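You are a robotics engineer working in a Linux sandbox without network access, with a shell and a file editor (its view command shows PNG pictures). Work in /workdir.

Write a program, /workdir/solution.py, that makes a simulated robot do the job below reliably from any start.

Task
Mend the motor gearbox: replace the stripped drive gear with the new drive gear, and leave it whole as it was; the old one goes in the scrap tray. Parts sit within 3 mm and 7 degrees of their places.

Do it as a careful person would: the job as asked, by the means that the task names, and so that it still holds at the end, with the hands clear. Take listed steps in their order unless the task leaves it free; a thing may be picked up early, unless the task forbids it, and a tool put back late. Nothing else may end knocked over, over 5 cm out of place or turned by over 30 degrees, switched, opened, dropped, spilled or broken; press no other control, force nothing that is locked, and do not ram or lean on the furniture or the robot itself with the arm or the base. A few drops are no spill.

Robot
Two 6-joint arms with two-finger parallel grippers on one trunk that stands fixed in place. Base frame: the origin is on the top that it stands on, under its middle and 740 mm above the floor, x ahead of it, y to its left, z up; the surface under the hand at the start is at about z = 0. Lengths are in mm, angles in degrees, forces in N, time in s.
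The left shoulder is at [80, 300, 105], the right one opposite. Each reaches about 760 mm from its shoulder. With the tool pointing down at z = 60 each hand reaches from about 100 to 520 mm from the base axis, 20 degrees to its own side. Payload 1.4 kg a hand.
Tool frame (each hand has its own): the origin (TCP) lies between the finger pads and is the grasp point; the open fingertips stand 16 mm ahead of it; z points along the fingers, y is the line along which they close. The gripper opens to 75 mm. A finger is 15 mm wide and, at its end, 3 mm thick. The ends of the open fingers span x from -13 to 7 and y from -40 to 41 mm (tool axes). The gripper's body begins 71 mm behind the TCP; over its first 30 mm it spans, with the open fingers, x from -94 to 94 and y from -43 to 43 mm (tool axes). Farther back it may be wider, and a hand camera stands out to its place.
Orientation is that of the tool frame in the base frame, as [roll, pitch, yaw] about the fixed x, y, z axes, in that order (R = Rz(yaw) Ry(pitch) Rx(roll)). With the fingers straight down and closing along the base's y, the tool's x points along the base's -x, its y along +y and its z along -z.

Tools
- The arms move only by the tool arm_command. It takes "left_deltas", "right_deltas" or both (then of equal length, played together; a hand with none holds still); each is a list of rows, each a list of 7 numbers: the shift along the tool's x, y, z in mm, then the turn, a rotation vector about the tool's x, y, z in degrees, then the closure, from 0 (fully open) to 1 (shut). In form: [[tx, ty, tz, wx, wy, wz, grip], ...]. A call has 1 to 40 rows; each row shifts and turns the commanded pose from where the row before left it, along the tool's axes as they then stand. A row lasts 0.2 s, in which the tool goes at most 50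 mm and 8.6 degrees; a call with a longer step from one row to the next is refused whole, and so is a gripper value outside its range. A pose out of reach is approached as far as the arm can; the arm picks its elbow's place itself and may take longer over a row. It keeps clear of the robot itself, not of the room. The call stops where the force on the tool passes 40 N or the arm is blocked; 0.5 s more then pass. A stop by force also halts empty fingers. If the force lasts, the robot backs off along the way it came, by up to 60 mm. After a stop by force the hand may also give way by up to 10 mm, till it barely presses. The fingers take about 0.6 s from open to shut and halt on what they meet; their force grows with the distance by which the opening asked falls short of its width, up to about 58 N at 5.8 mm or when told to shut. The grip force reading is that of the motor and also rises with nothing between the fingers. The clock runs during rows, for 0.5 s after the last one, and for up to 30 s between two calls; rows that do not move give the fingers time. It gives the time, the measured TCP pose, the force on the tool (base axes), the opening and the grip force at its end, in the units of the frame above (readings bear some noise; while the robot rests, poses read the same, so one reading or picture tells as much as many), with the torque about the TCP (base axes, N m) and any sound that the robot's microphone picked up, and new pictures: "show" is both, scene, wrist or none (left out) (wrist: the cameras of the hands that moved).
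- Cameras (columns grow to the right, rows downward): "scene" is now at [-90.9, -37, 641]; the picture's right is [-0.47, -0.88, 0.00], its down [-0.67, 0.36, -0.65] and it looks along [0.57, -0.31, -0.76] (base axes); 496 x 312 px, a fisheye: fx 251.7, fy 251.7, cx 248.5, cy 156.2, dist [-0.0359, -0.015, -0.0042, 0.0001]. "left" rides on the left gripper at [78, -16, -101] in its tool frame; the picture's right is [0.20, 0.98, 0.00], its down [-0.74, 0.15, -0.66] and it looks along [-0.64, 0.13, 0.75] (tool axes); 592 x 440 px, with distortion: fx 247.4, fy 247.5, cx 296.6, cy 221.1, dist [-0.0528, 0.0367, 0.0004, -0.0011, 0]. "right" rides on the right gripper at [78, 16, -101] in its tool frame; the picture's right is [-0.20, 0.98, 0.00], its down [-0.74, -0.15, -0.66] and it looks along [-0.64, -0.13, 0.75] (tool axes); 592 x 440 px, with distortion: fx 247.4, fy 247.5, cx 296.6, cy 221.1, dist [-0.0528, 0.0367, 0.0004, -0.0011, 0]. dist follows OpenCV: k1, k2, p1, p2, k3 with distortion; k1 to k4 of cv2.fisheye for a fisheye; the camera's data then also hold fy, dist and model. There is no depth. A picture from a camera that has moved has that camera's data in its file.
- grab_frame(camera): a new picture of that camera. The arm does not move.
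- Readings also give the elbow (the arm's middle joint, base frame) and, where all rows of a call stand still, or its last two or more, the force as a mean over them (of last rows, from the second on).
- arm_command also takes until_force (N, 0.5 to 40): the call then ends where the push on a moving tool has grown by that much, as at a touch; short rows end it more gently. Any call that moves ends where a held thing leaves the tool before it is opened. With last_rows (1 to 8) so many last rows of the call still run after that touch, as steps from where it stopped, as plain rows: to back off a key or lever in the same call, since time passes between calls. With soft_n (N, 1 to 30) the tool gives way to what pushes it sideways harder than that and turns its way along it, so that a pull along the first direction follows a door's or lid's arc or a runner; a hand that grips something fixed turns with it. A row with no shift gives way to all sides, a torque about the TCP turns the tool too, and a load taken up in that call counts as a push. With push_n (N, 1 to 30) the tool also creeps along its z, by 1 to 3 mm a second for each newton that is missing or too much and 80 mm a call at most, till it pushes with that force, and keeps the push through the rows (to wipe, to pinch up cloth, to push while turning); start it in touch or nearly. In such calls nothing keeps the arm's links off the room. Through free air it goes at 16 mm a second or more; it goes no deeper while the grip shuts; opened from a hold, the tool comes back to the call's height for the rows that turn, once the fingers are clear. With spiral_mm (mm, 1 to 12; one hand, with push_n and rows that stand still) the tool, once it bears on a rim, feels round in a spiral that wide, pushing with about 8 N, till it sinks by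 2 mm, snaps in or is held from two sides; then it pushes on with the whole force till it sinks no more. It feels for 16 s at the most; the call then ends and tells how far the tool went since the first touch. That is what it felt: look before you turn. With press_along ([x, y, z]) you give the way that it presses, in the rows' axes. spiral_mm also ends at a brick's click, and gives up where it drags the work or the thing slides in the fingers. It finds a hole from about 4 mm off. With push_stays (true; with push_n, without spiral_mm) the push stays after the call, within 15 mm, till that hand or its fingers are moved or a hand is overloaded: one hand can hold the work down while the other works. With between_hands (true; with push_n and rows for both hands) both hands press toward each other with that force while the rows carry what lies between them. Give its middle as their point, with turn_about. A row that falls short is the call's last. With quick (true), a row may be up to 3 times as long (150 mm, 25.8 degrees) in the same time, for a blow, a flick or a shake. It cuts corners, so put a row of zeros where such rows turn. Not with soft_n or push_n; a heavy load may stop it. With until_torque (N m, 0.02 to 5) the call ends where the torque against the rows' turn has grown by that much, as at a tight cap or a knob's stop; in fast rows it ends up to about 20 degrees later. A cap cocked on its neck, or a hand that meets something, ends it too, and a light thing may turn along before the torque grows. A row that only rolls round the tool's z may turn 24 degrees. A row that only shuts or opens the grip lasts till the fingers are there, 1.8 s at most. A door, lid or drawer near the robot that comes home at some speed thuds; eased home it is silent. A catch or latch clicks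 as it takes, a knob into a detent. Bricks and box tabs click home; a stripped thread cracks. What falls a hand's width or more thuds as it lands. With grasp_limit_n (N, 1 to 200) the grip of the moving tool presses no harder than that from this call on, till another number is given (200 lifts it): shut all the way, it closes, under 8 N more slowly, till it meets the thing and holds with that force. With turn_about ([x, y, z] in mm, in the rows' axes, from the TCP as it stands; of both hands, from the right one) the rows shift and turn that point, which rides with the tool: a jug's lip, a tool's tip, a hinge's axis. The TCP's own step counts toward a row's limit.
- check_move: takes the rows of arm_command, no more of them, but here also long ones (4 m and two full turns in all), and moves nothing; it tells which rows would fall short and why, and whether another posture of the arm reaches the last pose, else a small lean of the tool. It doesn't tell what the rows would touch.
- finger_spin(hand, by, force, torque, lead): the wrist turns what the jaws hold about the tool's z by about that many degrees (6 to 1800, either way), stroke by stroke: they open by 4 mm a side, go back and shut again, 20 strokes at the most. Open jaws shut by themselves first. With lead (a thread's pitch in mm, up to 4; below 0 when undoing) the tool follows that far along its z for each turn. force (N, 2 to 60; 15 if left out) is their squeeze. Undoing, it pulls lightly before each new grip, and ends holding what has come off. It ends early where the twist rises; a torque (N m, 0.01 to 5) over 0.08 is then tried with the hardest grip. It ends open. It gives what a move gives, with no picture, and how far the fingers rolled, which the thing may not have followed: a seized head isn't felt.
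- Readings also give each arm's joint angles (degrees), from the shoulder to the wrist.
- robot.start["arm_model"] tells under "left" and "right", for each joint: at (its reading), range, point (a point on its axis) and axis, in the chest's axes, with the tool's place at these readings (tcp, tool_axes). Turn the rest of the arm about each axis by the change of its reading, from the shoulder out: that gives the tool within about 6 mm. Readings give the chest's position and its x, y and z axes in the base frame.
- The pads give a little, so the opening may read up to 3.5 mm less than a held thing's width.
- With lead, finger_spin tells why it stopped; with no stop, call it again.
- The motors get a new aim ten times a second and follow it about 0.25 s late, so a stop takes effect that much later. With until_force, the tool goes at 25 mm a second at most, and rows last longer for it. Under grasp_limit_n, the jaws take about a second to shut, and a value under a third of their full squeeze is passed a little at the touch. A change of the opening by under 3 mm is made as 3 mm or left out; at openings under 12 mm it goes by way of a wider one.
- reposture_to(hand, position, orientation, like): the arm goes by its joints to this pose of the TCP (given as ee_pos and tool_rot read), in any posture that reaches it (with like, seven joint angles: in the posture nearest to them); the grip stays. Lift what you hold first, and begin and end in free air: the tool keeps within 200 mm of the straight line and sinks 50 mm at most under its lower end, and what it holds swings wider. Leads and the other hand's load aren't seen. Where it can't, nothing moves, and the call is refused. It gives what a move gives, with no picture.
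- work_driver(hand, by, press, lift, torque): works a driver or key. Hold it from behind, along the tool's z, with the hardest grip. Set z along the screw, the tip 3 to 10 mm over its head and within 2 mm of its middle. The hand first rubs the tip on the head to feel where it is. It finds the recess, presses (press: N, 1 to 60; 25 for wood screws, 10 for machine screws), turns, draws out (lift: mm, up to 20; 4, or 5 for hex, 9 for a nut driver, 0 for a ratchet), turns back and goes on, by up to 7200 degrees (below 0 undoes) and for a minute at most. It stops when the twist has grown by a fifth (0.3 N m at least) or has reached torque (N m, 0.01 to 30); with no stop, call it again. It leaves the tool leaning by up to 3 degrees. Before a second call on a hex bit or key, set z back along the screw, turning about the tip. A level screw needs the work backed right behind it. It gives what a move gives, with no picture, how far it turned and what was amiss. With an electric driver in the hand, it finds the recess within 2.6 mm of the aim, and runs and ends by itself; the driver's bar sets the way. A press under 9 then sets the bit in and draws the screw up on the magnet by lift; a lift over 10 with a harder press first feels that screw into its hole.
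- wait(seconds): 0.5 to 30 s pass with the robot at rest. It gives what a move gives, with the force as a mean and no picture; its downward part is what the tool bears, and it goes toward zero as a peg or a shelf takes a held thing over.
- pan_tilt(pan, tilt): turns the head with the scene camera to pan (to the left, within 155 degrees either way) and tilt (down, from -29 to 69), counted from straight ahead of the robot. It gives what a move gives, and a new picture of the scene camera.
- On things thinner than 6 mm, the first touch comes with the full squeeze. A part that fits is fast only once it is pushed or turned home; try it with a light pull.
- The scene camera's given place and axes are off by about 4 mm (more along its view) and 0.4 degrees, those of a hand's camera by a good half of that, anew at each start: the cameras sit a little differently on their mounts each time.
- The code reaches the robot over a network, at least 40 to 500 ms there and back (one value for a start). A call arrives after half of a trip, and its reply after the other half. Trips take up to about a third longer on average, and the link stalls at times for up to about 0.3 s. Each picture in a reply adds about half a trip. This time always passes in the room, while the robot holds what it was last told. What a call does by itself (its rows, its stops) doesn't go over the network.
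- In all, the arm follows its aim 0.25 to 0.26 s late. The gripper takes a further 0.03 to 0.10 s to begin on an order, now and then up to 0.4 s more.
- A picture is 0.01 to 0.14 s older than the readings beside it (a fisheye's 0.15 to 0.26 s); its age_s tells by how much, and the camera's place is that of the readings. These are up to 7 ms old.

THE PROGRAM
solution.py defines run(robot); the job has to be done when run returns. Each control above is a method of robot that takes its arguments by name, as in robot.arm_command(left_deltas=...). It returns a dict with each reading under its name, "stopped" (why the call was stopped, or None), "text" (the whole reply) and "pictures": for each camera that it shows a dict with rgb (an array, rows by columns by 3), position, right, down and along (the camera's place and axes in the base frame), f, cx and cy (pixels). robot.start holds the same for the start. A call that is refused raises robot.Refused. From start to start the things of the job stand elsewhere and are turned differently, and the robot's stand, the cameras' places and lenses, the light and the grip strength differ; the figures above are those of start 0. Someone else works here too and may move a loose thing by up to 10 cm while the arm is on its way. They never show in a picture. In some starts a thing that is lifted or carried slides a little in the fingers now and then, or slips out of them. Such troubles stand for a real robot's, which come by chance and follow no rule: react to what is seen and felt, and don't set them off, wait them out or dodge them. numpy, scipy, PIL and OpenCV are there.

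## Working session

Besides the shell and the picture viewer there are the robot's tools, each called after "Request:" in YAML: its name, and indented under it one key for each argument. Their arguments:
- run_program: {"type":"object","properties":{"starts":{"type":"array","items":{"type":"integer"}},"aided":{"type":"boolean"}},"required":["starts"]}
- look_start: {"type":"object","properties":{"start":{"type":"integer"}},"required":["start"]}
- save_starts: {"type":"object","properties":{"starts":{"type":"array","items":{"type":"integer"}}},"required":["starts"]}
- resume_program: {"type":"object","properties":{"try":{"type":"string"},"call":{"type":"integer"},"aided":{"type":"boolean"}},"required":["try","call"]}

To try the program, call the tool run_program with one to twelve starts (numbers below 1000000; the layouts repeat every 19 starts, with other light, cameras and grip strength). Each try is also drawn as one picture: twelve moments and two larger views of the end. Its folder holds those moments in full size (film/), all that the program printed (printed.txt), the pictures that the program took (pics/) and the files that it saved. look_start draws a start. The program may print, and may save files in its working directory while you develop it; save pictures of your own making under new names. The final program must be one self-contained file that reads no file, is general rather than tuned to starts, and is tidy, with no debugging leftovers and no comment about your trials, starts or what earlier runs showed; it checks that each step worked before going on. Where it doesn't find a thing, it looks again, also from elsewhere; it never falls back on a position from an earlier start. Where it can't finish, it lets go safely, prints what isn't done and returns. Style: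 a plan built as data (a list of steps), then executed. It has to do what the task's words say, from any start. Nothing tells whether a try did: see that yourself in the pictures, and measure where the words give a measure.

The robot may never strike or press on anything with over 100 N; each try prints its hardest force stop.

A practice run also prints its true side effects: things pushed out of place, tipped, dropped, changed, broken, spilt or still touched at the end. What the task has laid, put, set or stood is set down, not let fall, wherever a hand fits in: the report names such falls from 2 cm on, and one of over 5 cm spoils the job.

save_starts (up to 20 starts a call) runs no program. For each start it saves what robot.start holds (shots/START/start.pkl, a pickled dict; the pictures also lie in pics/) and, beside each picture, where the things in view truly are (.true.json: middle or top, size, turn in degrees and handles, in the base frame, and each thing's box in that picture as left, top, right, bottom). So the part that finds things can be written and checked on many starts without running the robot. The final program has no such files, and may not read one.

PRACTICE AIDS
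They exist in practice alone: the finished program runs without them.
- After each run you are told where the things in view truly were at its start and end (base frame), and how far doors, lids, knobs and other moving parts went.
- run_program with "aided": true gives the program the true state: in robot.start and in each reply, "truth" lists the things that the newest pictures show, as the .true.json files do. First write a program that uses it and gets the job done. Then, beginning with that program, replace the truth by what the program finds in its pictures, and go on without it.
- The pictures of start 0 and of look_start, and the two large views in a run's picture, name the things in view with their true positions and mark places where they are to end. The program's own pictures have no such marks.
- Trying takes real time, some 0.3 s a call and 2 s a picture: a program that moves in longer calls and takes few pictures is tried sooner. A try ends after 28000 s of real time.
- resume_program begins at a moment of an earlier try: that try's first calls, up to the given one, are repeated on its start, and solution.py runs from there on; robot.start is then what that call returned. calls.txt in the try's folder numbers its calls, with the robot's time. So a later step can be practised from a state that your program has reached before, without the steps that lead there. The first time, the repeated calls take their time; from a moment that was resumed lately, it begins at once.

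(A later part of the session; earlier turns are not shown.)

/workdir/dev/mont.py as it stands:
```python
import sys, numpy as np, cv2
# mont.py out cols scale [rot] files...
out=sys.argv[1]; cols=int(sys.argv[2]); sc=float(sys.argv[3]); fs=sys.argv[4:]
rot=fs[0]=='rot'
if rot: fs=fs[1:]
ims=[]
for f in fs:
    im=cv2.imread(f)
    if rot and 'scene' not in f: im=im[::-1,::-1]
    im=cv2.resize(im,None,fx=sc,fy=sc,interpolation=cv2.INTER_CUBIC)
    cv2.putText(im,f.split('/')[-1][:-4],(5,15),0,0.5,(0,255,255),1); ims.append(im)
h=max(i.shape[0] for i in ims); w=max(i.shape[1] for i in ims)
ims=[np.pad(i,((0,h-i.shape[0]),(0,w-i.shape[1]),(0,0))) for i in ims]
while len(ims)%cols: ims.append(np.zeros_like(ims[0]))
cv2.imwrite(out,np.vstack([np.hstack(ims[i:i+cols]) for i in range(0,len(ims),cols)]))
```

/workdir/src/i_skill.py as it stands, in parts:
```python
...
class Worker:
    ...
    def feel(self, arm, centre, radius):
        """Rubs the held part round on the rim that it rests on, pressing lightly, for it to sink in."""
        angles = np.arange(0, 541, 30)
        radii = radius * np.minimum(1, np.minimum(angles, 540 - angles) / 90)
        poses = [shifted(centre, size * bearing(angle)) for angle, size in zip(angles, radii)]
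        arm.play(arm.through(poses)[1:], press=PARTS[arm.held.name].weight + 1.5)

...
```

```bash
cd /workdir; for s in 1 5 6 7 8 9 12; do echo "=== $s"; grep -v '^>> park' runs/009_start$s/notes.txt | tail -12 | cut -c1-260; done
```

```text
=== 1
>> move spacer board #68
>> take left spacer #68
  #69 arm_command 23 {'show': 'wrist'} t 305.7 left [373.4, 121.3, 133.0] F [1.4, -0.1, 0.1] w 37.4 0.0  
LOOK 69 left 2.1s case 0.41 bearing 0.75 spacer 0.84 old gear 0.42 new gear 0.72 board 0.94 spares 0.88 tray 0.94 moved [-0.  -0.2 -0.2 -0.1  0.  -0. ]  ERR case[-0.6 -0.9  0. ] t0/0.0 spacer[-0.6  0.1 -0.3] t0/0.0
>> settle left 3 spacer #69
<< settle [-0.2 -2.3 -1.1 -0.1 -0.   0.1] 0s
>> settle left 1.3 spacer #69
  #70 arm_command 6 {'show': 'wrist'} t 309.8 left [373.7, 123.6, 97.1] F [0.3, 0.0, 1.4] w 37.4 0.1  
LOOK 70 left 3.5s case 0.30 bearing 0.15 spacer 0.74 old gear 0.35 new gear 0.60 board 0.91 spares 0.82 tray 0.91 moved [-0.4 -0.9  0.2  0.  -0.  -0.1]  ERR case[-0.6 -0.8  0. ] t0/0.0 spacer[-0.6  0.2 -0.3] t0/0.0
!! settle left 1.3 spacer the case is not where it was
!! take left spacer the case is not where it was
!! move spacer board the case is not where it was
=== 5
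  #110 arm_command 10 {'show': 'wrist'} t 488.1 left [340.3, 121.1, 84.6] F [0.5, 0.2, 2.8] w 42.4 57.9  
LOOK 110 left 1.4s case 0.75 new gear 0.43 board 0.98 spares 0.99 tray 0.96 moved [ 0.  -0.3  0.2  0.  -0.1 -0. ] held [-0.2  0.1 -0.2 -0.  -0.1  0. ] ERR case[ 1.2 -0.2  0.1] t0/0.0 new gear[ 1.8 -0.9 -0.1] t0/0.2
<< lower [-0.2 -0.1 -0.1 -0.1 -0.2 -0. ] 1s
  #111 arm_command 4 {} t 491.4 left [340.1, 121.3, 84.9] F [0.5, -0.5, -0.1] w 60.5 0.0  
  #112 arm_command 7 {'show': 'wrist'} t 493.8 left [340.4, 121.9, 133.7] F [0.4, 0.1, -0.5] w 60.5 0.1  
LOOK 112 left 0.6s case 0.68 old gear 0.74 new gear 0.37 board 0.99 spares 0.98 tray 0.65 moved [-0.3 -0.8 -0.  -0.1 -0.  -0.2]  ERR case[ 1.2 -0.2  0.1] t0/0.0 new gear[ 1.7 -0.7  0.1] t0/0.0
>> move spacer case #112
>> take left spacer #112
  #113 arm_command 21 {'show': 'wrist'} t 500.2 left [379.6, 496.1, 60.6] F [-0.9, 0.4, 0.7] w 37.4 0.2  
LOOK 113 left 2.6s coil 0.58 bearing 0.77 spacer 0.00 board 0.95 moved [ 0.5 -0.5  0.   0.1  0.  -0.1]  ERR spacer[-3.  50.7 -0.4] t0/0.0 board[ 0.1 -0.8 -0. ] t0/0.0
!! take left spacer the spacer is not where it was
!! move spacer case the spacer is not where it was
=== 6
>> settle left 1.3 bearing #52
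  #53 arm_command 6 {'show': 'wrist'} t 240.2 left [283.3, 77.7, 112.7] F [1.4, 0.0, 0.0] w 43.6 0.0  
LOOK 53 left 2.5s case 0.59 bearing 0.88 ratchet 0.85 old gear 0.37 board 0.95 spares 0.92 tray 0.71 moved [-0.5 -0.3 -0.6  0.1  0.1 -0.1]  ERR case[2.  0.8 0. ] t0/0.0 bearing[ 2.3  0.9 -0. ] t0/0.0
  #54 arm_command 2 {'show': 'wrist'} t 243.9 left [285.3, 75.8, 113.3] F [0.6, -0.6, 0.7] w 43.6 0.0  
LOOK 54 left 1.7s case 0.59 bearing 0.87 ratchet 0.85 old gear 0.36 board 0.94 spares 0.98 tray 0.66 moved [-0.8 -0.4 -0.2  0.1  0.1 -0.2]  ERR case[2.1 0.8 0. ] t0/0.0 bearing[ 2.4  0.9 -0. ] t0/0.0
  #55 arm_command 1 {'show': 'wrist'} t 246.6 left [284.3, 77.2, 113.0] F [-0.1, 0.1, 0.1] w 43.6 0.1  
LOOK 55 left 1.4s case 0.60 bearing 0.88 ratchet 0.83 old gear 0.45 board 0.94 spares 0.94 tray 0.70 moved [ 0.1 -0.6  0.1 -0.1 -0.   0. ]  ERR case[2.1 0.8 0. ] t0/0.0 bearing[ 2.4  0.9 -0. ] t0/0.0
<< settle [-0.5 -0.6 -0.5 -0.   0.  -0.1] 6s
  #56 arm_command 4 {'show': 'wrist'} t 249.5 left [284.6, 77.0, 113.0] F [-0.7, 0.7, 0.6] w 29.4 56.4  
  #57 arm_command 4 {} t 250.9 left [284.6, 76.9, 113.1] F [-0.2, 0.1, -0.1] w 43.4 0.1  
!! take left bearing the bearing is not where it was
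!! move bearing board the bearing is not where it was
=== 7
  #104 arm_command 3 {'show': 'wrist'} t 469.6 left [241.6, 170.2, 113.9] F [0.7, -0.5, 0.4] w 42.2 55.6  
LOOK 104 left 2.5s case 0.61 cover 0.54 new gear 0.59 board 1.00 moved [ 0.1  0.1 -0.  -0.   0.   0. ] held [ 0.4  0.1  0.2 -0.   0.4  0. ] ERR case[0.9 0.1 0. ] t0/0.0 new gear[-0.1  0.6  0.2] t1/0.2
<< lower [-0.4 -0.1  1.1  0.1  0.2 -0.1] 3s
>> lower left True #104
  #105 arm_command 10 {'show': 'wrist'} t 474.9 left [241.9, 170.6, 83.2] F [-0.7, -1.1, 3.8] w 42.2 56.4  
LOOK 105 left 2.8s case 0.72 cover 0.48 new gear 0.29 board 1.00 moved [-0.1 -0.8  0.2 -0.  -0.1 -0.2] held [0. 0. 0. 0. 0. 0.] ERR case[0.9 0.1 0. ] t0/0.0 new gear[-0.4  0.8  0.4] t0/0.1
<< lower [-0.8  0.1  0.4 -0.1 -0.1 -0.1] 3s
  #106 arm_command 4 {} t 479.4 left [241.2, 170.9, 82.7] F [-0.4, 0.4, -1.1] w 60.0 0.0  
  #107 arm_command 7 {'show': 'wrist'} t 481.5 left [241.8, 171.0, 131.2] F [-0.1, 1.0, -1.2] w 60.0 0.0  
LOOK 107 left 4.0s case 0.59 cover 0.51 new gear 0.24 board 0.99 spares 0.94 tray 0.54 moved [ 0.1 -0.1 -0.   0.  -0.  -0. ]  ERR case[0.9 0.1 0. ] t0/0.0 new gear[0.4 0.6 0. ] t0/0.0
!! put left case the new gear is not where it was
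!! move new gear case the new gear is not where it was
=== 8
>> feel left 3 #97
  #98 arm_command 19 {'show': 'wrist'} t 416.7 left [271.3, -168.7, 31.8] F [-0.7, 2.2, 0.6] w 41.6 49.2  
LOOK 98 left 0.7s old gear 0.62 tray 0.76 moved [-0.2 -0.2 -0.  -0.   0.  -0. ] held [ 0.  -0.  -0.  -0.   0.2  0. ] ERR old gear[-0.2  0.5  1.9] t3/0.5 tray[-0.5 -3.8 -0. ] t0/0.0
>> feel left 4.5 #98
  #99 arm_command 19 {'show': 'wrist'} t 421.9 left [270.8, -167.8, 32.1] F [-0.4, 1.1, 1.8] w 41.6 48.7  
LOOK 99 left 0.8s old gear 0.63 tray 0.75 moved [ 0.1 -0.  -0.1 -0.   0.   0. ] held [ 0.  -0.  -0.  -0.   0.1  0. ] ERR old gear[-0.6  0.4  2.1] t3/0.4 tray[-0.5 -3.8 -0. ] t0/0.0
>> feel left 6 #99
  #100 arm_command 19 {'show': 'wrist'} t 427.3 left [270.3, -166.8, 32.2] F [0.2, 0.0, 1.3] w 41.6 49.1  
LOOK 100 left 0.9s old gear 0.57 tray 0.70 moved [ 0.2  0.3 -0.3  0.1  0.   0. ] held [ 0.  -0.  -0.  -0.   0.2  0. ] ERR old gear[-0.8  0.8  2. ] t3/0.6 tray[-0.5 -3.8 -0. ] t0/0.0
!! lower left True the old gear stays 3 mm high
!! put left tray the old gear stays 3 mm high
!! move old gear tray the old gear stays 3 mm high
=== 9
  #133 arm_command 4 {'show': 'wrist'} t 601.9 left [292.9, 127.8, 113.1] F [0.4, -0.6, 2.6] w 24.1 60.2  
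LOOK 133 left 1.9s case 0.76 bearing 0.87 ratchet 0.74 new gear 0.30 board 0.99 spares 0.98 moved [ 0.1  0.2  0.2 -0.   0.   0.1] held [ 0.2 -0.   0.2  0.  -0.1  0. ] ERR case[-1.5  0.2  0.2] t0/0.1 bearing[-2.   0.1  0.1] t0/0.0
<< lower [-0.1  0.2 -0.  -0.  -0.1 -0. ] 2s
  #134 arm_command 4 {} t 605.4 left [292.7, 128.2, 113.0] F [-0.8, 0.2, 0.2] w 43.2 0.1  
  #135 arm_command 6 {'show': 'wrist'} t 607.3 left [294.0, 128.5, 143.0] F [-1.0, 0.5, -0.9] w 43.2 0.0  
LOOK 135 left 1.3s case 0.79 bearing 0.93 ratchet 0.56 old gear 0.62 new gear 0.29 board 0.99 spares 0.99 tray 0.72 moved [-0.3 -0.5  0.1  0.1 -0.  -0.2]  ERR case[-1.5  0.2  0.2] t0/0.1 bearing[-2.1  0.4  0.1] t0/0.1
>> move cover case #135
>> take left cover #135
  #136 arm_command 19 {'show': 'wrist'} t 613.2 left [260.8, 330.6, 87.5] F [0.2, 0.1, -0.2] w 73.1 0.0  
LOOK 136 left 1.8s cover 0.00 coil 0.81 armature 0.97 board 0.98 rest 0.82 moved [ 0.1 -0.9  0.3 -0.1 -0.  -0.2]  ERR cover[ 19.3 -47.9  -0.3] t0/0.0 board[-2.4  0.1 -0. ] t0/0.0
!! take left cover the cover is not where it was
!! move cover case the cover is not where it was
=== 12
LOOK 162 left 1.0s case 0.96 cover 0.54 coil 0.82 board 0.98 moved [-0.2 -0.1 -0.4 -0.   0.   0. ]  ERR cover[ 4.7  1.4 -0.1] t0/0.0 board[4.4 1.7 0. ] t0/0.0
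  #163 arm_command 2 {'show': 'wrist'} t 742.0 left [286.5, 331.1, 37.0] F [-0.6, 0.1, -0.1] w 73.1 0.1  
LOOK 163 left 1.1s case 0.96 cover 0.55 coil 0.82 board 0.98 rest 1.00 moved [ 0.  -0.3 -0.1 -0.  -0.  -0.1]  ERR cover[ 4.6  1.4 -0.1] t0/0.0 board[4.4 1.7 0. ] t0/0.0
<< settle [-0.1 -0.7 -0.1  0.1 -0.1  0. ] 4s
  #164 arm_command 4 {'show': 'wrist'} t 745.0 left [287.0, 331.0, 37.4] F [0.1, -0.1, 1.5] w 55.6 57.1  
  #165 arm_command 9 {'show': 'wrist'} t 748.0 left [286.4, 331.3, 90.1] F [0.2, 0.2, -1.7] w 55.6 57.8  
LOOK 165 left 2.0s case 0.85 cover 0.83 coil 0.78 armature 0.99 board 0.97 rest 0.79 moved [ 0.2  0.2 -0.1  0.  -0.   0.1] held [ 0.   0.1  0.1 -0.1 -0.4 -0. ] ERR cover[5.1 1.3 0.5] t0/0.6 board[4.4 1.7 0. ] t0/0.0
>> put left case #165
  #166 arm_command 18 {'show': 'wrist'} t 755.2 left [358.4, 104.8, 149.1] F [-0.3, 1.1, -1.6] w 55.6 56.9  
LOOK 166 left 6.4s case 0.27 cover 0.59 coil 0.51 board 0.96 rest 0.90 moved [ 0.5 -0.4  0.3 -0.2 -0.1  0.1] held [ 0.1  0.  -0.3  0.  -0.3 -0. ] ERR case[ 4.1  1.2 -0. ] t0/0.1 cover[4.1 0.9 0.5] t1/1.0
!! put left case the case is not where it was
!! move cover case the case is not where it was
```

```bash
cd /workdir; python dev/mont.py /tmp/m.png 3 0.5 runs/009_start1/v070.jpg runs/009_start5/v113.jpg runs/009_start6/v056.jpg runs/009_start7/v107.jpg runs/009_start8/v100.jpg runs/009_start9/v136.jpg runs/009_start12/v166.jpg runs/009_start3/v090.jpg runs/009_start3/v091.jpg
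```

```text
[ WARN:0@0.027] global loadsave.cpp:275 findDecoder imread_('runs/009_start6/v056.jpg'): can't open/read file: check file path/integrity
Traceback (most recent call last):
  File "/workdir/dev/mont.py", line 10, in <module>
    im=cv2.resize(im,None,fx=sc,fy=sc,interpolation=cv2.INTER_CUBIC)
cv2.error: OpenCV(4.12.0) /io/opencv/modules/imgproc/src/resize.cpp:4208: error: (-215:Assertion failed) !ssize.empty() in function 'resize'
```

View /tmp/m.png

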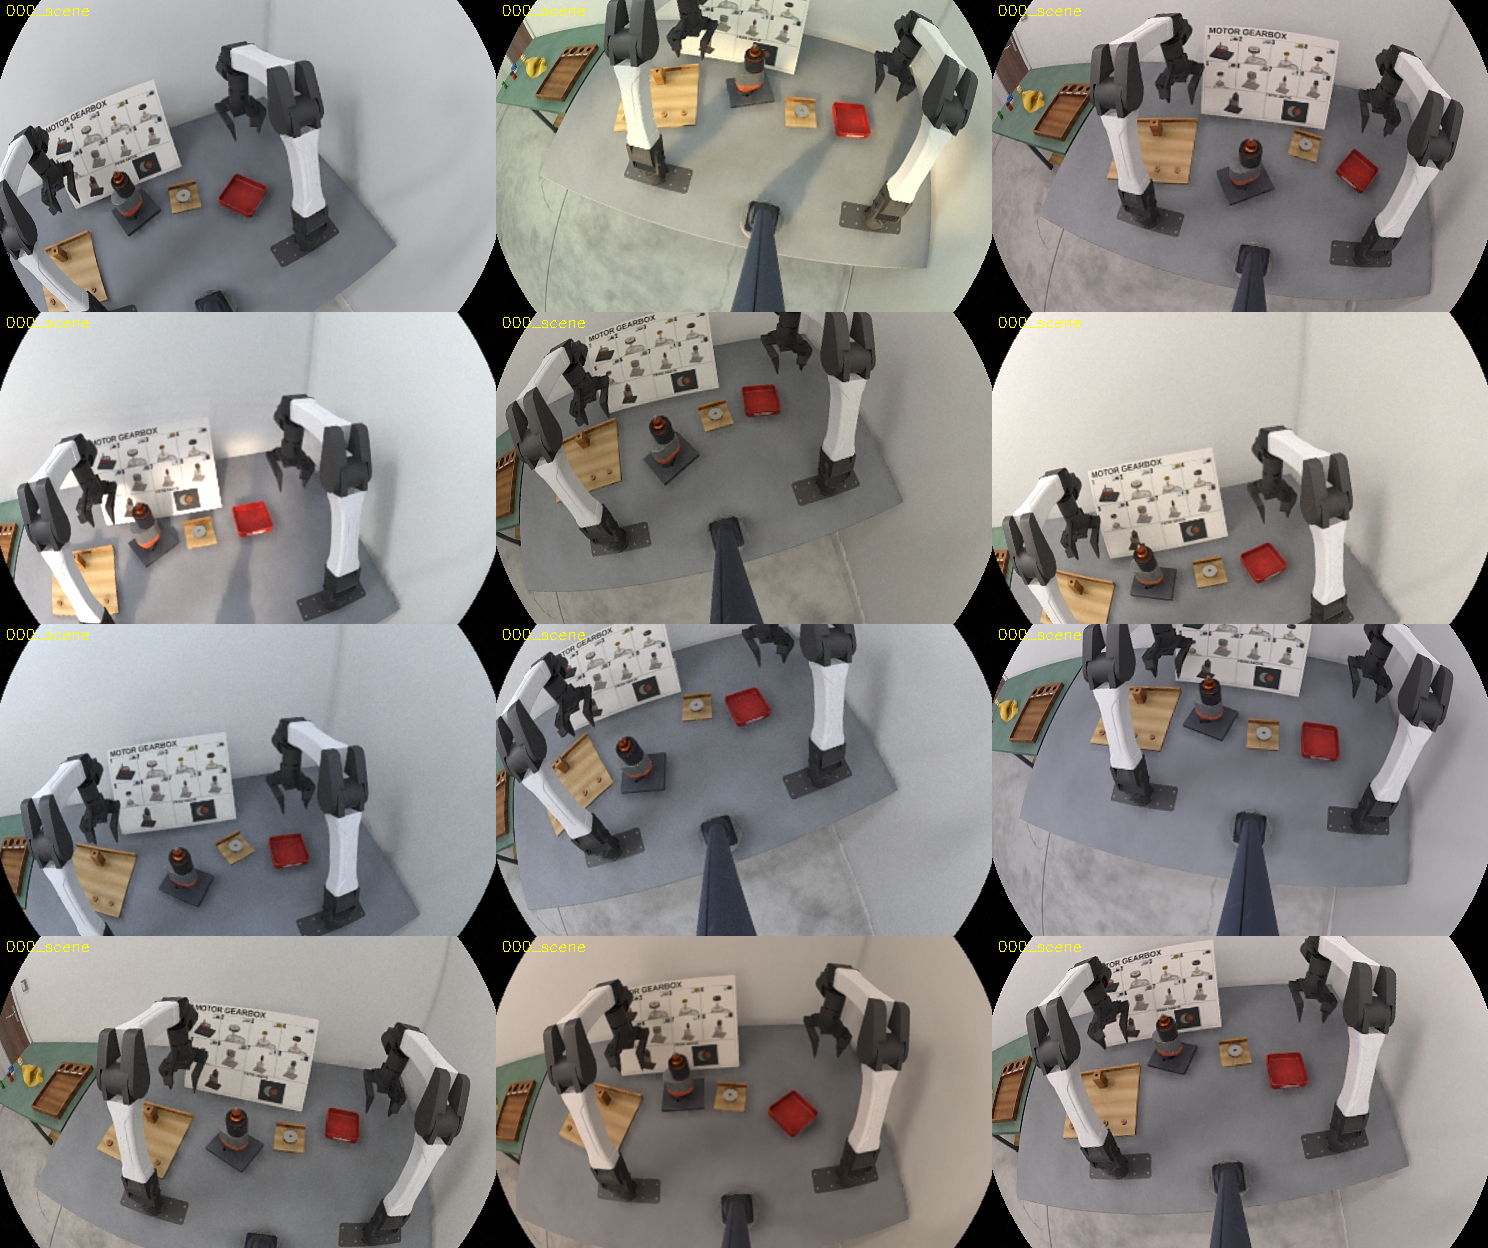

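```bash
cd /workdir; python dev/mont.py /tmp/m.png 3 0.55 runs/009_start1/v070.jpg runs/009_start5/v113.jpg runs/009_start6/v055.jpg runs/009_start7/v107.jpg runs/009_start8/v100.jpg runs/009_start9/v136.jpg runs/009_start12/v166.jpg runs/009_start3/v091.jpg runs/009_start1/v069.jpg
```

```text
(no output)
```

View /tmp/m.png

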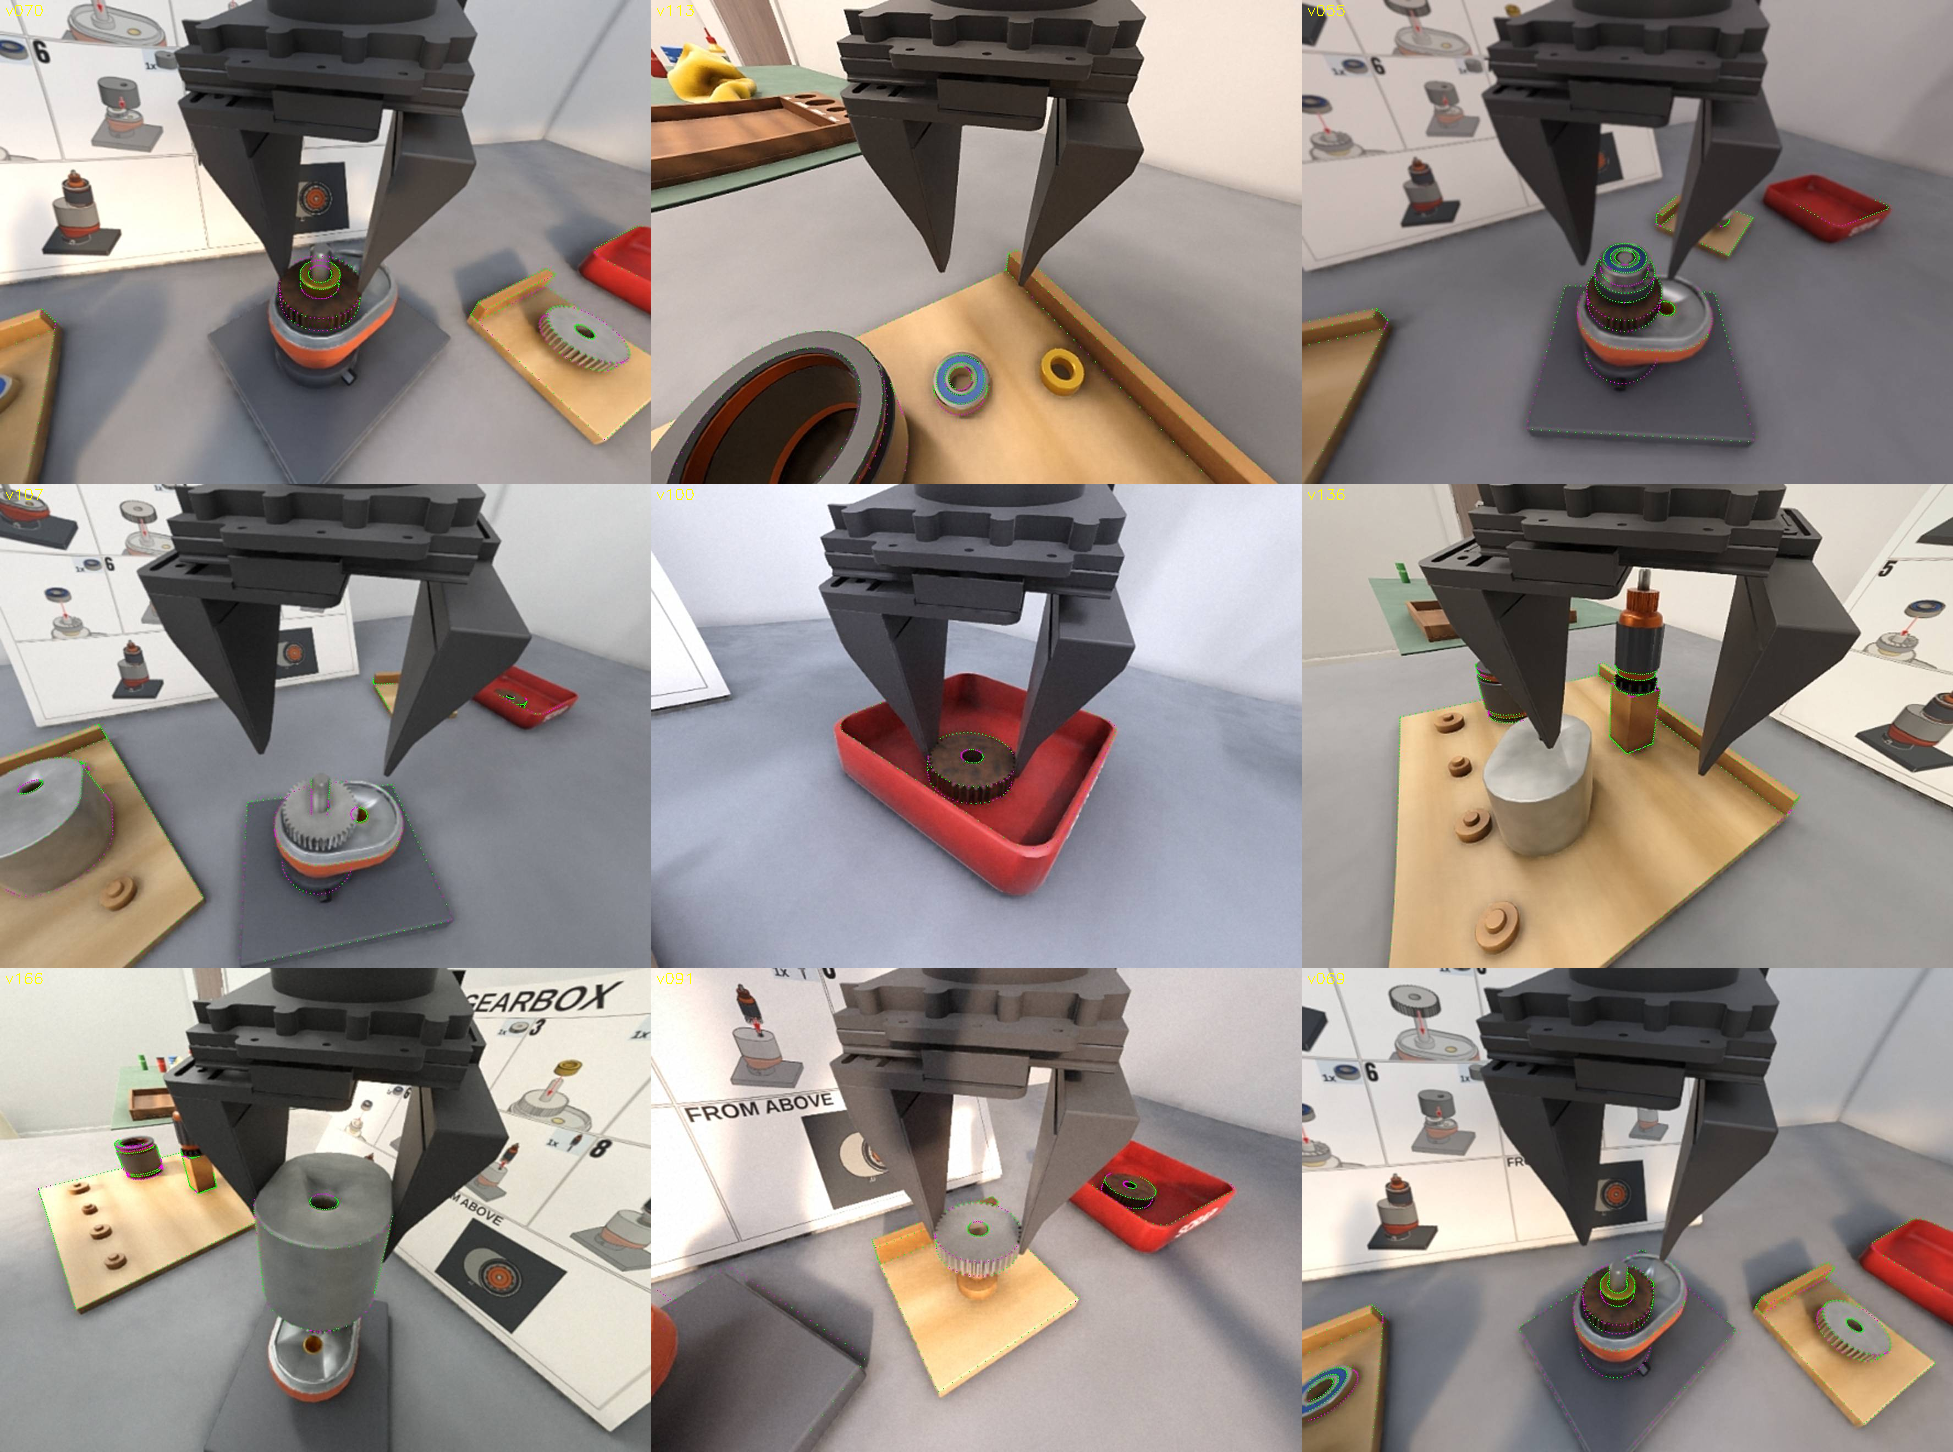

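```bash
cd /workdir; cat > dev/st.py <<'E'
import sys,re,glob,numpy as np,collections
D=collections.defaultdict(list); feel=collections.Counter(); low=collections.defaultdict(list)
for f in sorted(sum((glob.glob(f'/workdir/runs/{a}*/notes.txt') for a in sys.argv[1:]),[])):
    cur=''
    for l in open(f):
        if l.startswith('>> move'): cur=' '.join(l.split()[2:-1])
        if l.startswith('>> feel'): feel[cur,f.split('/')[3]]+=1
        if l.startswith('LOOK'):
            for n,v in re.findall(r'(old gear|new gear|[a-z]+) (\d\.\d\d)\b',l.split('moved')[0]): D[n].append(float(v))
for n,v in D.items(): print('%-9s %4d'%(n,len(v)),np.percentile(v,[0,0.5,2,10,50,90]).round(2))
print(dict(feel))
E
python dev/st.py 009; grep -n 'board\[' runs/009_start7/notes.txt | awk -F'board\\[' '{print substr($1,1,14), $NF}' | head -60 | tr '\n' ';' | cut -c1-2500; echo; cat runs/009_start11/notes.txt | tail -5; tail -8 runs/009_start3/notes.txt | cut -c1-200
```

```text
case       597 [0.25 0.27 0.36 0.52 0.67 0.93]
cover      494 [0.   0.   0.2  0.48 0.72 0.89]
coil       445 [0.29 0.3  0.37 0.49 0.7  0.83]
board      699 [0.45 0.55 0.68 0.82 0.97 1.  ]
rest       393 [0.3  0.32 0.38 0.56 0.79 0.94]
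new gear   440 [0.   0.1  0.15 0.26 0.64 0.87]
spares     511 [0.49 0.64 0.69 0.84 0.96 0.99]
tray       371 [0.25 0.31 0.37 0.66 0.8  0.93]
armature   336 [0.54 0.64 0.68 0.72 0.9  0.97]
ratchet    222 [0.   0.34 0.57 0.65 0.83 0.91]
old gear   298 [0.13 0.25 0.35 0.4  0.55 0.72]
bearing    223 [0.15 0.26 0.4  0.55 0.78 0.91]
spacer     131 [0.   0.29 0.5  0.62 0.75 0.9 ]
{('bearing case', '009_start2'): 1, ('cover board', '009_start8'): 1, ('old gear tray', '009_start8'): 4}
68:LOOK 17 lef  0.6  1.3 -0. ] t0/0.0;71:LOOK 18 lef  0.6  1.3 -0. ] t0/0.0;75:LOOK 19 lef  0.6  1.2 -0. ] t0/0.0;79:LOOK 21 lef  0.7  1.2 -0. ] t0/0.0;103:LOOK 29 le  0.9  1.  -0. ] t0/0.0;106:LOOK 30 le  0.9  1.  -0. ] t0/0.0;108:LOOK 31 le  0.9  1.1 -0. ] t0/0.0;110:LOOK 32 le  0.9  1.1 -0. ] t0/0.0;114:LOOK 33 le  0.9  1.1 -0. ] t0/0.0;118:LOOK 34 le  1.   1.1 -0. ] t0/0.0;122:LOOK 35 le  0.9  1.1 -0. ] t0/0.0;126:LOOK 36 le  1.   1.1 -0. ] t0/0.0;130:LOOK 38 le  1.   1.1 -0. ] t0/0.0;149:LOOK 44 le  0.8  1.  -0. ] t0/0.0;152:LOOK 45 le  0.7  1.  -0. ] t0/0.0;156:LOOK 46 le  0.8  1.  -0. ] t0/0.0;160:LOOK 48 le  0.8  1.  -0. ] t0/0.0;180:LOOK 54 le  1.1  1.1 -0. ] t0/0.0;183:LOOK 55 le  1.   1.1 -0. ] t0/0.0;187:LOOK 56 le  1.1  1.1 -0. ] t0/0.0;191:LOOK 58 le  1.1  1.1 -0. ] t0/0.0;211:LOOK 64 le  1.1  1.1 -0. ] t0/0.0;214:LOOK 65 le  1.1  1.1 -0. ] t0/0.0;218:LOOK 66 le  1.1  1.1 -0. ] t0/0.0;222:LOOK 68 le  1.1  1.1 -0. ] t0/0.0;242:LOOK 74 le  1.1  1.1 -0. ] t0/0.0;245:LOOK 75 le  1.   1.2 -0. ] t0/0.0;249:LOOK 76 le  1.   1.2 -0. ] t0/0.0;253:LOOK 78 le  1.   1.2 -0. ] t0/0.0;

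  #4 grab_frame 0 {'camera': 'scene'} t None left None F None w None None  
>> find case #4
>> locate case #4
<< locate False 28s
!! find case the case was not found
  #90 arm_command 4 {'show': 'wrist'} t 457.6 left [371.7, -2.0, 38.7] F [0.6, -1.5, 2.7] w 41.9 60.1  
  #91 arm_command 6 {'show': 'wrist'} t 460.1 left [372.5, -1.9, 64.3] F [-0.4, -0.5, -1.4] w 41.9 60.4  
LOOK 91 left 2.8s case 0.40 old gear 0.67 new gear 0.53 spares 0.98 tray 0.56 moved [-0.5 -0.2 -0.5  0.   0.1 -0. ] held [ 0.5  0.   0.3 -0.   0.1  0. ] ERR new gear[3.3 0.5 0.5] t0/0.3 spares[3.1 0.7
>> put left case #91
>> park right #91
  #92 arm_command 16 {'show': 'wrist'} t 466.9 left [371.5, 148.3, 141.1] F [0.9, -0.8, 0.8] w 0.0 44.8 stopped in row 13 (left hand): the held thing left the tool; the commanded pose is now the measu
!! put left case the left hand was stopped: stopped in row 13 (left hand): the held thing left the tool; the commanded pose is now the measured one
!! move new gear case the left hand was stopped: stopped in row 13 (left hand): the held thing left the tool; the commanded pose is now the measured one
```

```bash
cd /workdir; grep -v '^>> park' runs/009_start10/notes.txt | sed -n '/>> move new gear/,$p' | grep -v '^  #' | sed -E 's/ (case|cover|coil|board|rest|spares|tray|new gear|old gear|bearing|ratchet|spacer|armature) [01]\.[0-9][0-9]//g' | grep -v '^>> \(settle\|lower\)' | cut -c1-190 | tail -100
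```

```text
<< settle [ 1.  -0.8  0.1 -0.3  0.  -0. ] 2s
LOOK 115 left 2.8s moved [-0.9  1.  -0.8 -0.   0.1  0.2] held [-0.1  0.1  0.  -0.   0.1  0. ] ERR ratchet[ 1.8  0.9 -1.5] t0/0.3 board[ 0.3  0.3 -0. ] t0/0.0
>> put left case #115
LOOK 116 left 3.3s moved [ 0.4  0.3  0.3 -0.1 -0.1  0.1] held [-0.2  0.2  0.1 -0.  -0.2  0. ] ERR case[ 0.3 -0.9  0. ] t0/0.0 ratchet[ 1.2 -0.2 -0.2] t0/0.6
LOOK 117 left 3.0s moved [-0.3 -0.5  0.3 -0.  -0.  -0.1] held [-0.2  0.2  0.1 -0.  -0.2 -0. ] ERR case[ 0.3 -0.9  0. ] t0/0.0 ratchet[ 1.5 -1.  -1.1] t1/0.3
LOOK 118 left 3.2s moved [ 0.  0. -0.  0. -0.  0.] held [-0.  0.  0. -0. -0. -0.] ERR case[ 0.3 -0.9  0. ] t0/0.0 ratchet[ 1.3 -0.5 -0.4] t0/2.8
LOOK 119 left 3.6s moved [ 0.4  0.5 -0.1 -0.  -0.   0.1] held [-0.   0.  -0.   0.  -0.1 -0. ] ERR case[ 0.3 -0.9  0. ] t0/0.0 ratchet[ 0.8 -0.9 -0.3] t3/0.2
LOOK 120 left 2.6s moved [-0.1 -0.2  0.2 -0.  -0.  -0. ] held [-0.   0.  -0.   0.  -0.1  0. ] ERR case[ 0.3 -0.9  0. ] t0/0.0 ratchet[ 1.4 -0.7 -0.4] t3/0.1
<< settle [ 0.3  0.2 -0.7 -0.1  0.  -0. ] 13s
LOOK 121 left 3.0s moved [ 0.   0.4 -0.4  0.   0.   0.1] held [-0.   0.   0.   0.  -0.1 -0. ] ERR case[ 0.3 -0.9  0. ] t0/0.0 ratchet[ 0.5 -1.  -0.8] t3/0.0
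<< lower [ 0.3 -0.1 -0.6 -0.   0.  -0.1] 3s
LOOK 122 left 3.3s moved [ 0.1  0.1  0.1  0.  -0.  -0. ] held [-0.   0.   0.   0.  -0.1  0. ] ERR case[ 0.3 -0.9  0. ] t0/0.0 ratchet[ 0.5 -1.2 -0.5] t3/0.1
<< lower [ 0.3 -0.3  0.7 -0.1 -0.1 -0.1] 3s
LOOK 124 left 1.0s moved [ 0.  -0.4  0.2 -0.  -0.  -0. ]  ERR case[ 0.3 -0.9  0. ] t0/0.0 ratchet[ 1.3 -1.  -1.2] t0/0.0
>> move bearing case #124
>> take left bearing #124
LOOK 125 left 2.9s moved [ 0.4 -0.3  0.3 -0.  -0.1 -0.1]  ERR bearing[ 0.4  0.3 -0.1] t0/0.0 board[ 0.3  0.3 -0. ] t0/0.0
<< settle [ 1.3 -0.9  0.2 -0.1 -0.1 -0.2] 0s
LOOK 126 left 4.2s moved [ 0.1 -0.5 -0.1 -0.  -0.  -0.1]  ERR bearing[ 0.4  0.3 -0.1] t0/0.0 board[ 0.3  0.3 -0. ] t0/0.0
<< settle [ 0.  -0.  -0.1 -0.1  0.1 -0.4] 4s
LOOK 128 left 4.7s moved [-0.2  0.7 -0.3 -0.   0.   0.2] held [-0.1  0.   0.1 -0.  -0.2  0. ] ERR bearing[ 1.2 -0.  -0.7] t0/0.4 board[ 0.3  0.3 -0. ] t0/0.0
>> put left case #128
LOOK 129 left 2.2s moved [ 0.3  0.6  0.   0.  -0.   0.1] held [-0.2  0.1 -0.  -0.  -0.2 -0. ] ERR case[ 0.3 -0.9  0. ] t0/0.0 bearing[ 0.1 -0.2 -0.2] t0/0.0
LOOK 130 left 3.5s moved [ 0.   0.3 -0.   0.   0.   0. ] held [-0.1  0.1 -0.  -0.  -0.1 -0. ] ERR case[ 0.3 -0.9  0. ] t0/0.0 bearing[ 0.6 -0.6  0.1] t0/0.1
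LOOK 131 left 2.7s moved [ 0.  -0.2  0.2 -0.  -0.  -0. ] held [-0.1  0.1 -0.  -0.  -0.1 -0. ] ERR case[ 0.3 -0.9  0. ] t0/0.0 bearing[ 0.  -0.9 -0.2] t0/0.1
<< settle [-0.2  0.   0.4  0.1 -0.1 -0.1] 6s
LOOK 132 left 3.3s moved [-0.2 -0.7 -0.1  0.  -0.  -0.2] held [-0.1  0.1 -0.  -0.  -0.2  0. ] ERR case[ 0.3 -0.9 -0. ] t0/0.0 bearing[ 0.  -0.1 -0.5] t0/0.1
<< lower [-0.2 -0.2  1.5 -0.  -0.1 -0.1] 3s
LOOK 133 left 4.0s moved [ 0.2 -0.3  0.4 -0.1 -0.1  0. ] held [-0.  0.  0.  0. -0.  0.] ERR case[ 0.3 -0.9 -0. ] t0/0.0 bearing[0.6 0.1 0.4] t0/2.0
<< lower [-1.1  0.2  0.4 -0.6 -1.9  0.2] 4s
LOOK 135 left 1.7s moved [ 0.1 -0.1  0.1 -0.  -0.   0. ]  ERR case[ 0.3 -0.9 -0. ] t0/0.0 bearing[-0.1 -0.7 -0.1] t0/0.0
>> move cover case #135
>> take left cover #135
LOOK 136 left 0.7s moved [ 0.2 -0.7  0.3 -0.1 -0.1 -0.1]  ERR cover[ 0.8  0.  -0.3] t0/0.0 board[ 0.3  0.3 -0. ] t0/0.0
<< settle [ 0.9 -0.7  0.6 -0.  -0.3 -0. ] 0s
LOOK 137 left 1.2s moved [-0.3 -0.2  0.2 -0.1 -0.   0. ]  ERR cover[ 0.8  0.1 -0.3] t0/0.0 board[ 0.3  0.3 -0. ] t0/0.0
LOOK 138 left 1.1s moved [-0.1  0.1 -0.1 -0.  -0.   0. ]  ERR cover[ 0.8  0.1 -0.3] t0/0.0 board[ 0.3  0.3 -0. ] t0/0.0
LOOK 139 left 1.1s moved [ 0.1  0.2 -0.1  0.  -0.   0. ]  ERR cover[ 0.8  0.1 -0.3] t0/0.0 board[ 0.3  0.3 -0. ] t0/0.0
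<< settle [ 0.1 -0.1  0.3  0.1 -0.2  0.2] 4s
LOOK 141 left 2.0s moved [-0.2 -0.3 -0.1 -0.   0.  -0. ] held [ 0.5  0.3 -0.1 -0.1 -0.3 -0.1] ERR cover[ 1.8  0.9 -0.3] t0/0.1 board[ 0.3  0.3 -0. ] t0/0.0
>> put left case #141
LOOK 143 left 4.5s moved [ 0.9  0.8 -0.1  0.  -0.1  0.1] held [ 0.2  0.2  0.   0.  -0.2 -0. ] ERR case[ 0.3 -0.9  0. ] t0/0.0 cover[ 0.9 -0.5  0.3] t1/0.7
LOOK 144 left 4.0s moved [ 0.1  0.5  0.   0.1 -0.   0. ] held [ 0.   0.2  0.1 -0.  -0.1 -0. ] ERR case[ 0.2 -0.9  0. ] t0/0.0 cover[ 0.6 -0.3  0.6] t0/0.1
<< settle [ 0.3  0.6 -0.2  0.1 -0.1  0.1] 4s
LOOK 145 left 4.0s moved [ 0.2  0.   0.  -0.  -0.  -0. ] held [-0.1  0.2  0.1  0.  -0.1 -0. ] ERR case[ 0.2 -0.9  0. ] t0/0.0 cover[ 1.1 -0.3  0.5] t0/0.4
<< lower [ 0.8 -0.4 -0.2 -0.3 -0.2 -0.2] 4s
LOOK 146 left 1.8s moved [ 0.2 -0.1  0.  -0.  -0.  -0. ] held [-0.3  0.2  0.2  0.   0.  -0. ] ERR case[ 0.2 -0.9  0. ] t0/0.0 cover[1.1 0.2 0. ] t0/0.3
<< lower [-0.1  0.1  0.3 -0.2 -0.2 -0.1] 2s
LOOK 147 left 2.0s moved [ 0.  -0.4  0.2 -0.  -0.  -0.1] held [-0.4  0.2  0.1  0.1  0.2 -0. ] ERR case[ 0.2 -0.9  0. ] t0/0.0 cover[1.3 0.4 0. ] t0/0.1
<< lower [ 0.   0.3  1.2  0.  -0.1 -0.1] 2s
LOOK 149 left 1.8s moved [-0.   0.  -0.3  0.   0.  -0. ]  ERR case[ 0.2 -0.9  0. ] t0/0.0 cover[ 0.3  0.2 -1.2] t0/0.0
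>> move armature case #149
>> take left armature #149
LOOK 150 left 0.6s moved [ 0.1 -1.2  0.2 -0.  -0.  -0.3]  ERR armature[ 1.3  0.6 -0.5] t0/0.1 board[ 0.3  0.3 -0. ] t0/0.0
<< settle [ 0.2 -2.5  0.4 -0.6 -0.4 -0.3] 0s
LOOK 151 left 0.6s moved [ 0.2  0.   0.1 -0.  -0.1  0. ]  ERR armature[ 1.3  0.7 -0.5] t0/0.1 board[ 0.3  0.3 -0. ] t0/0.0
<< settle [ 1.   0.6 -0.2 -0.1 -0.   0. ] 1s
LOOK 153 left 1.1s moved [-0.9  0.6 -0.4  0.1  0.2  0.2] held [ 0.2  0.2  0.2  0.2  0.1 -0. ] ERR armature[1.4 0.6 0. ] t1/1.0 board[ 0.3  0.3 -0. ] t0/0.0
>> put left case #153
LOOK 154 left 2.3s moved [-0.2  0.8 -0.1  0.   0.1  0.1] held [-0.6  0.2 -0.1  0.1  0.3 -0. ] ERR case[ 0.2 -0.9  0. ] t0/0.0 armature[ 0.8 -0.4 -0.3] t1/0.6
LOOK 155 left 3.5s moved [-0.2  0.  -0.3 -0.   0.1 -0. ] held [-0.6  0.1 -0.1  0.1  0.2 -0. ] ERR case[ 0.2 -0.9  0. ] t0/0.0 armature[ 0.  -0.1  0.1] t0/0.3
LOOK 156 left 1.7s moved [-0.3 -0.4 -0.1 -0.   0.  -0.1] held [-0.6  0.2 -0.1  0.1  0.2 -0. ] ERR case[ 0.2 -0.9  0. ] t0/0.0 armature[ 0.3  0.2 -0.7] t0/0.1
LOOK 157 left 3.4s moved [ 0.2  0.1 -0.   0.  -0.   0. ] held [-0.6  0.1 -0.1  0.   0.2 -0. ] ERR case[ 0.2 -0.9  0. ] t0/0.0 armature[ 0.3 -0.4  0.3] t0/0.3
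LOOK 158 left 1.5s moved [-0.3  0.2 -0.2 -0.   0.1 -0. ] held [-0.6  0.2 -0.1  0.1  0.2 -0. ] ERR case[ 0.2 -0.9  0. ] t0/0.0 armature[-0.1  0.1 -0.3] t1/0.3
<< settle [ 0.4 -0.1  0.9  0.1 -0.3  0. ] 10s
LOOK 159 left 3.0s moved [-0.2 -0.2 -0.2 -0.   0.  -0.1] held [-0.5  0.2 -0.2  0.1  0.3 -0. ] ERR case[ 0.2 -0.9  0. ] t0/0.0 armature[ 0.5 -0.5 -1. ] t1/0.3
<< lower [ 0.   0.4  0.2 -0.  -0.3  0. ] 3s
LOOK 160 left 1.6s moved [ 0.3  0.2 -0.3  0.  -0.   0.1] held [-0.6  0.2 -0.1  0.1  0.2 -0. ] ERR case[ 0.2 -0.9  0. ] t0/0.0 armature[ 0.5 -0.6 -0.3] t1/0.4
<< lower [-0.   0.3  0.9 -0.  -0.4  0. ] 2s
LOOK 161 left 2.1s moved [-0.1  0.2 -0.  -0.   0.   0. ] held [-0.5  0.2 -0.1  0.   0.2 -0. ] ERR case[ 0.2 -0.9  0. ] t0/0.0 armature[ 0.4 -0.8 -1. ] t1/0.2
<< lower [ 0.   0.1  0.2 -0.  -0.2  0. ] 2s
LOOK 162 left 2.1s moved [ 0.1  0.3 -0.3  0.   0.   0.1] held [-0.5  0.2 -0.2  0.1  0.2 -0. ] ERR case[ 0.2 -0.9  0. ] t0/0.0 armature[ 0.4 -0.6 -0.6] t1/0.2
<< lower [ 0.   0.3  0.6  0.1 -0.2 -0.1] 2s
LOOK 163 left 1.6s moved [ 0.3 -0.1  0.3 -0.  -0.1 -0. ] held [-0.5  0.2 -0.2  0.   0.3 -0. ] ERR case[ 0.2 -0.9  0. ] t0/0.0 armature[ 0.5  0.1 -0.3] t1/0.2
<< lower [ 0.   0.   0.9 -0.  -0.2 -0.1] 2s
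LOOK 165 left 0.9s moved [-0.3 -0.3 -0.2 -0.   0.  -0.1]  ERR case[ 0.2 -0.9  0. ] t0/0.0 armature[ 1.2 -0.1 -1.2] t0/0.6
>> move coil case #165
>> take left coil #165
LOOK 166 left 0.5s moved [-0.3 -0.1  0.1  0.   0.   0. ]  ERR coil[0.8 0.3 0. ] t0/0.0 board[ 0.2  0.3 -0. ] t0/0.0
<< settle [ 0.4 -0.3 -0.2  0.3  0.  -0.3] 0s
LOOK 167 left 0.4s moved [ 0.1 -0.3  0.1 -0.1 -0.  -0. ]  ERR coil[0.8 0.3 0. ] t0/0.0 board[ 0.2  0.3 -0. ] t0/0.0
LOOK 168 left 0.2s moved [-0.  -0.1 -0.3  0.   0.1 -0.1]  ERR coil[0.8 0.3 0. ] t0/0.0 board[ 0.2  0.3 -0. ] t0/0.0
<< settle [ 0.6 -1.  -0.5 -0.1 -0.1  0.1] 1s
LOOK 170 left 1.1s moved [-1.   0.2 -0.6 -0.1  0.2  0.2] held [ 0.2  0.2 -0.1  0.1  0.3  0. ] ERR coil[ 1.6  0.4 -0.1] t0/0.2 board[ 0.2  0.3 -0. ] t0/0.0
>> put left case #170
LOOK 171 left 2.6s moved [-0.2  0.6 -0.7  0.1  0.2  0.1] held [-0.5  0.1 -0.6  0.  -0.6  0. ] ERR case[ 0.2 -1.   0. ] t0/0.0 coil[ 1.  -0.3 -0.1] t1/0.7
LOOK 172 left 2.3s moved [ 0.1  0.5  0.1 -0.   0.   0. ] held [-0.6  0.1 -0.6  0.  -0.6  0. ] ERR case[ 0.2 -1.   0.1] t0/0.0 coil[ 0.8 -0.2  0. ] t0/0.3
LOOK 173 left 1.7s moved [-0.1 -0.1 -0.2  0.   0.  -0. ] held [-0.5  0.1 -0.6  0.  -0.6  0. ] ERR case[ 0.2 -1.   0.1] t0/0.0 coil[ 1.1 -0.8 -0.4] t0/0.2
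LOOK 174 left 1.7s moved [-0.3 -0.4 -0.3 -0.   0.1 -0.1] held [-0.6  0.1 -0.6  0.  -0.6  0. ] ERR case[ 0.2 -1.   0.1] t0/0.0 coil[ 1.4 -0.7 -0.3] t0/0.1
LOOK 175 left 2.4s moved [-0.3 -0.6 -0.   0.  -0.  -0.2] held [-0.5  0.1 -0.6  0.  -0.6  0. ] ERR case[ 0.2 -1.   0.1] t0/0.0 coil[ 0.7 -0.6 -0.1] t0/0.0
<< settle [-0.7  0.4  1.8  0.  -0.  -0. ] 8s
LOOK 176 left 2.4s moved [-0.4  0.1 -0.5  0.   0.1 -0. ] held [-0.4  0.1 -0.6 -0.  -0.6 -0. ] ERR case[ 0.2 -1.   0.1] t0/0.0 coil[ 0.8 -0.9 -0.5] t0/0.1
<< lower [-0.6  0.1  1.4  0.  -0.1 -0.1] 2s
LOOK 177 left 1.9s moved [-0.2 -0.2 -0.5 -0.   0.1 -0. ] held [-0.5  0.1 -0.6  0.  -0.6  0. ] ERR case[ 0.2 -1.   0.1] t0/0.0 coil[ 0.6 -0.1 -0.5] t0/0.1
<< lower [ 0.3 -0.2  1.4 -0.  -0.1 -0.1] 2s
LOOK 178 left 2.3s moved [ 0.   0.2 -0.7 -0.   0.1  0. ] held [-0.7  0.1 -0.6  0.  -0.5  0. ] ERR case[ 0.1 -1.   0.1] t0/0.0 coil[ 1.2 -0.7 -0.5] t0/0.1
<< lower [-0.1  0.2  1.4  0.  -0.1 -0.1] 2s
LOOK 179 left 2.0s moved [ 0.7 -0.1  0.8 -0.1 -0.2  0. ] held [-0.6  0.1 -0.6  0.  -0.5  0. ] ERR case[ 0.1 -1.   0.1] t0/0.0 coil[ 1.  -1.1 -0.3] t0/0.2
<< lower [ 0.6 -0.1  0.6 -0.1 -0.2  0. ] 2s
LOOK 181 left 1.1s moved [ 0.2 -0.  -0.   0.  -0.  -0.1]  ERR case[ 0.1 -1.   0.1] t0/0.0 coil[ 1.3  0.1 -0.9] t0/0.0
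```

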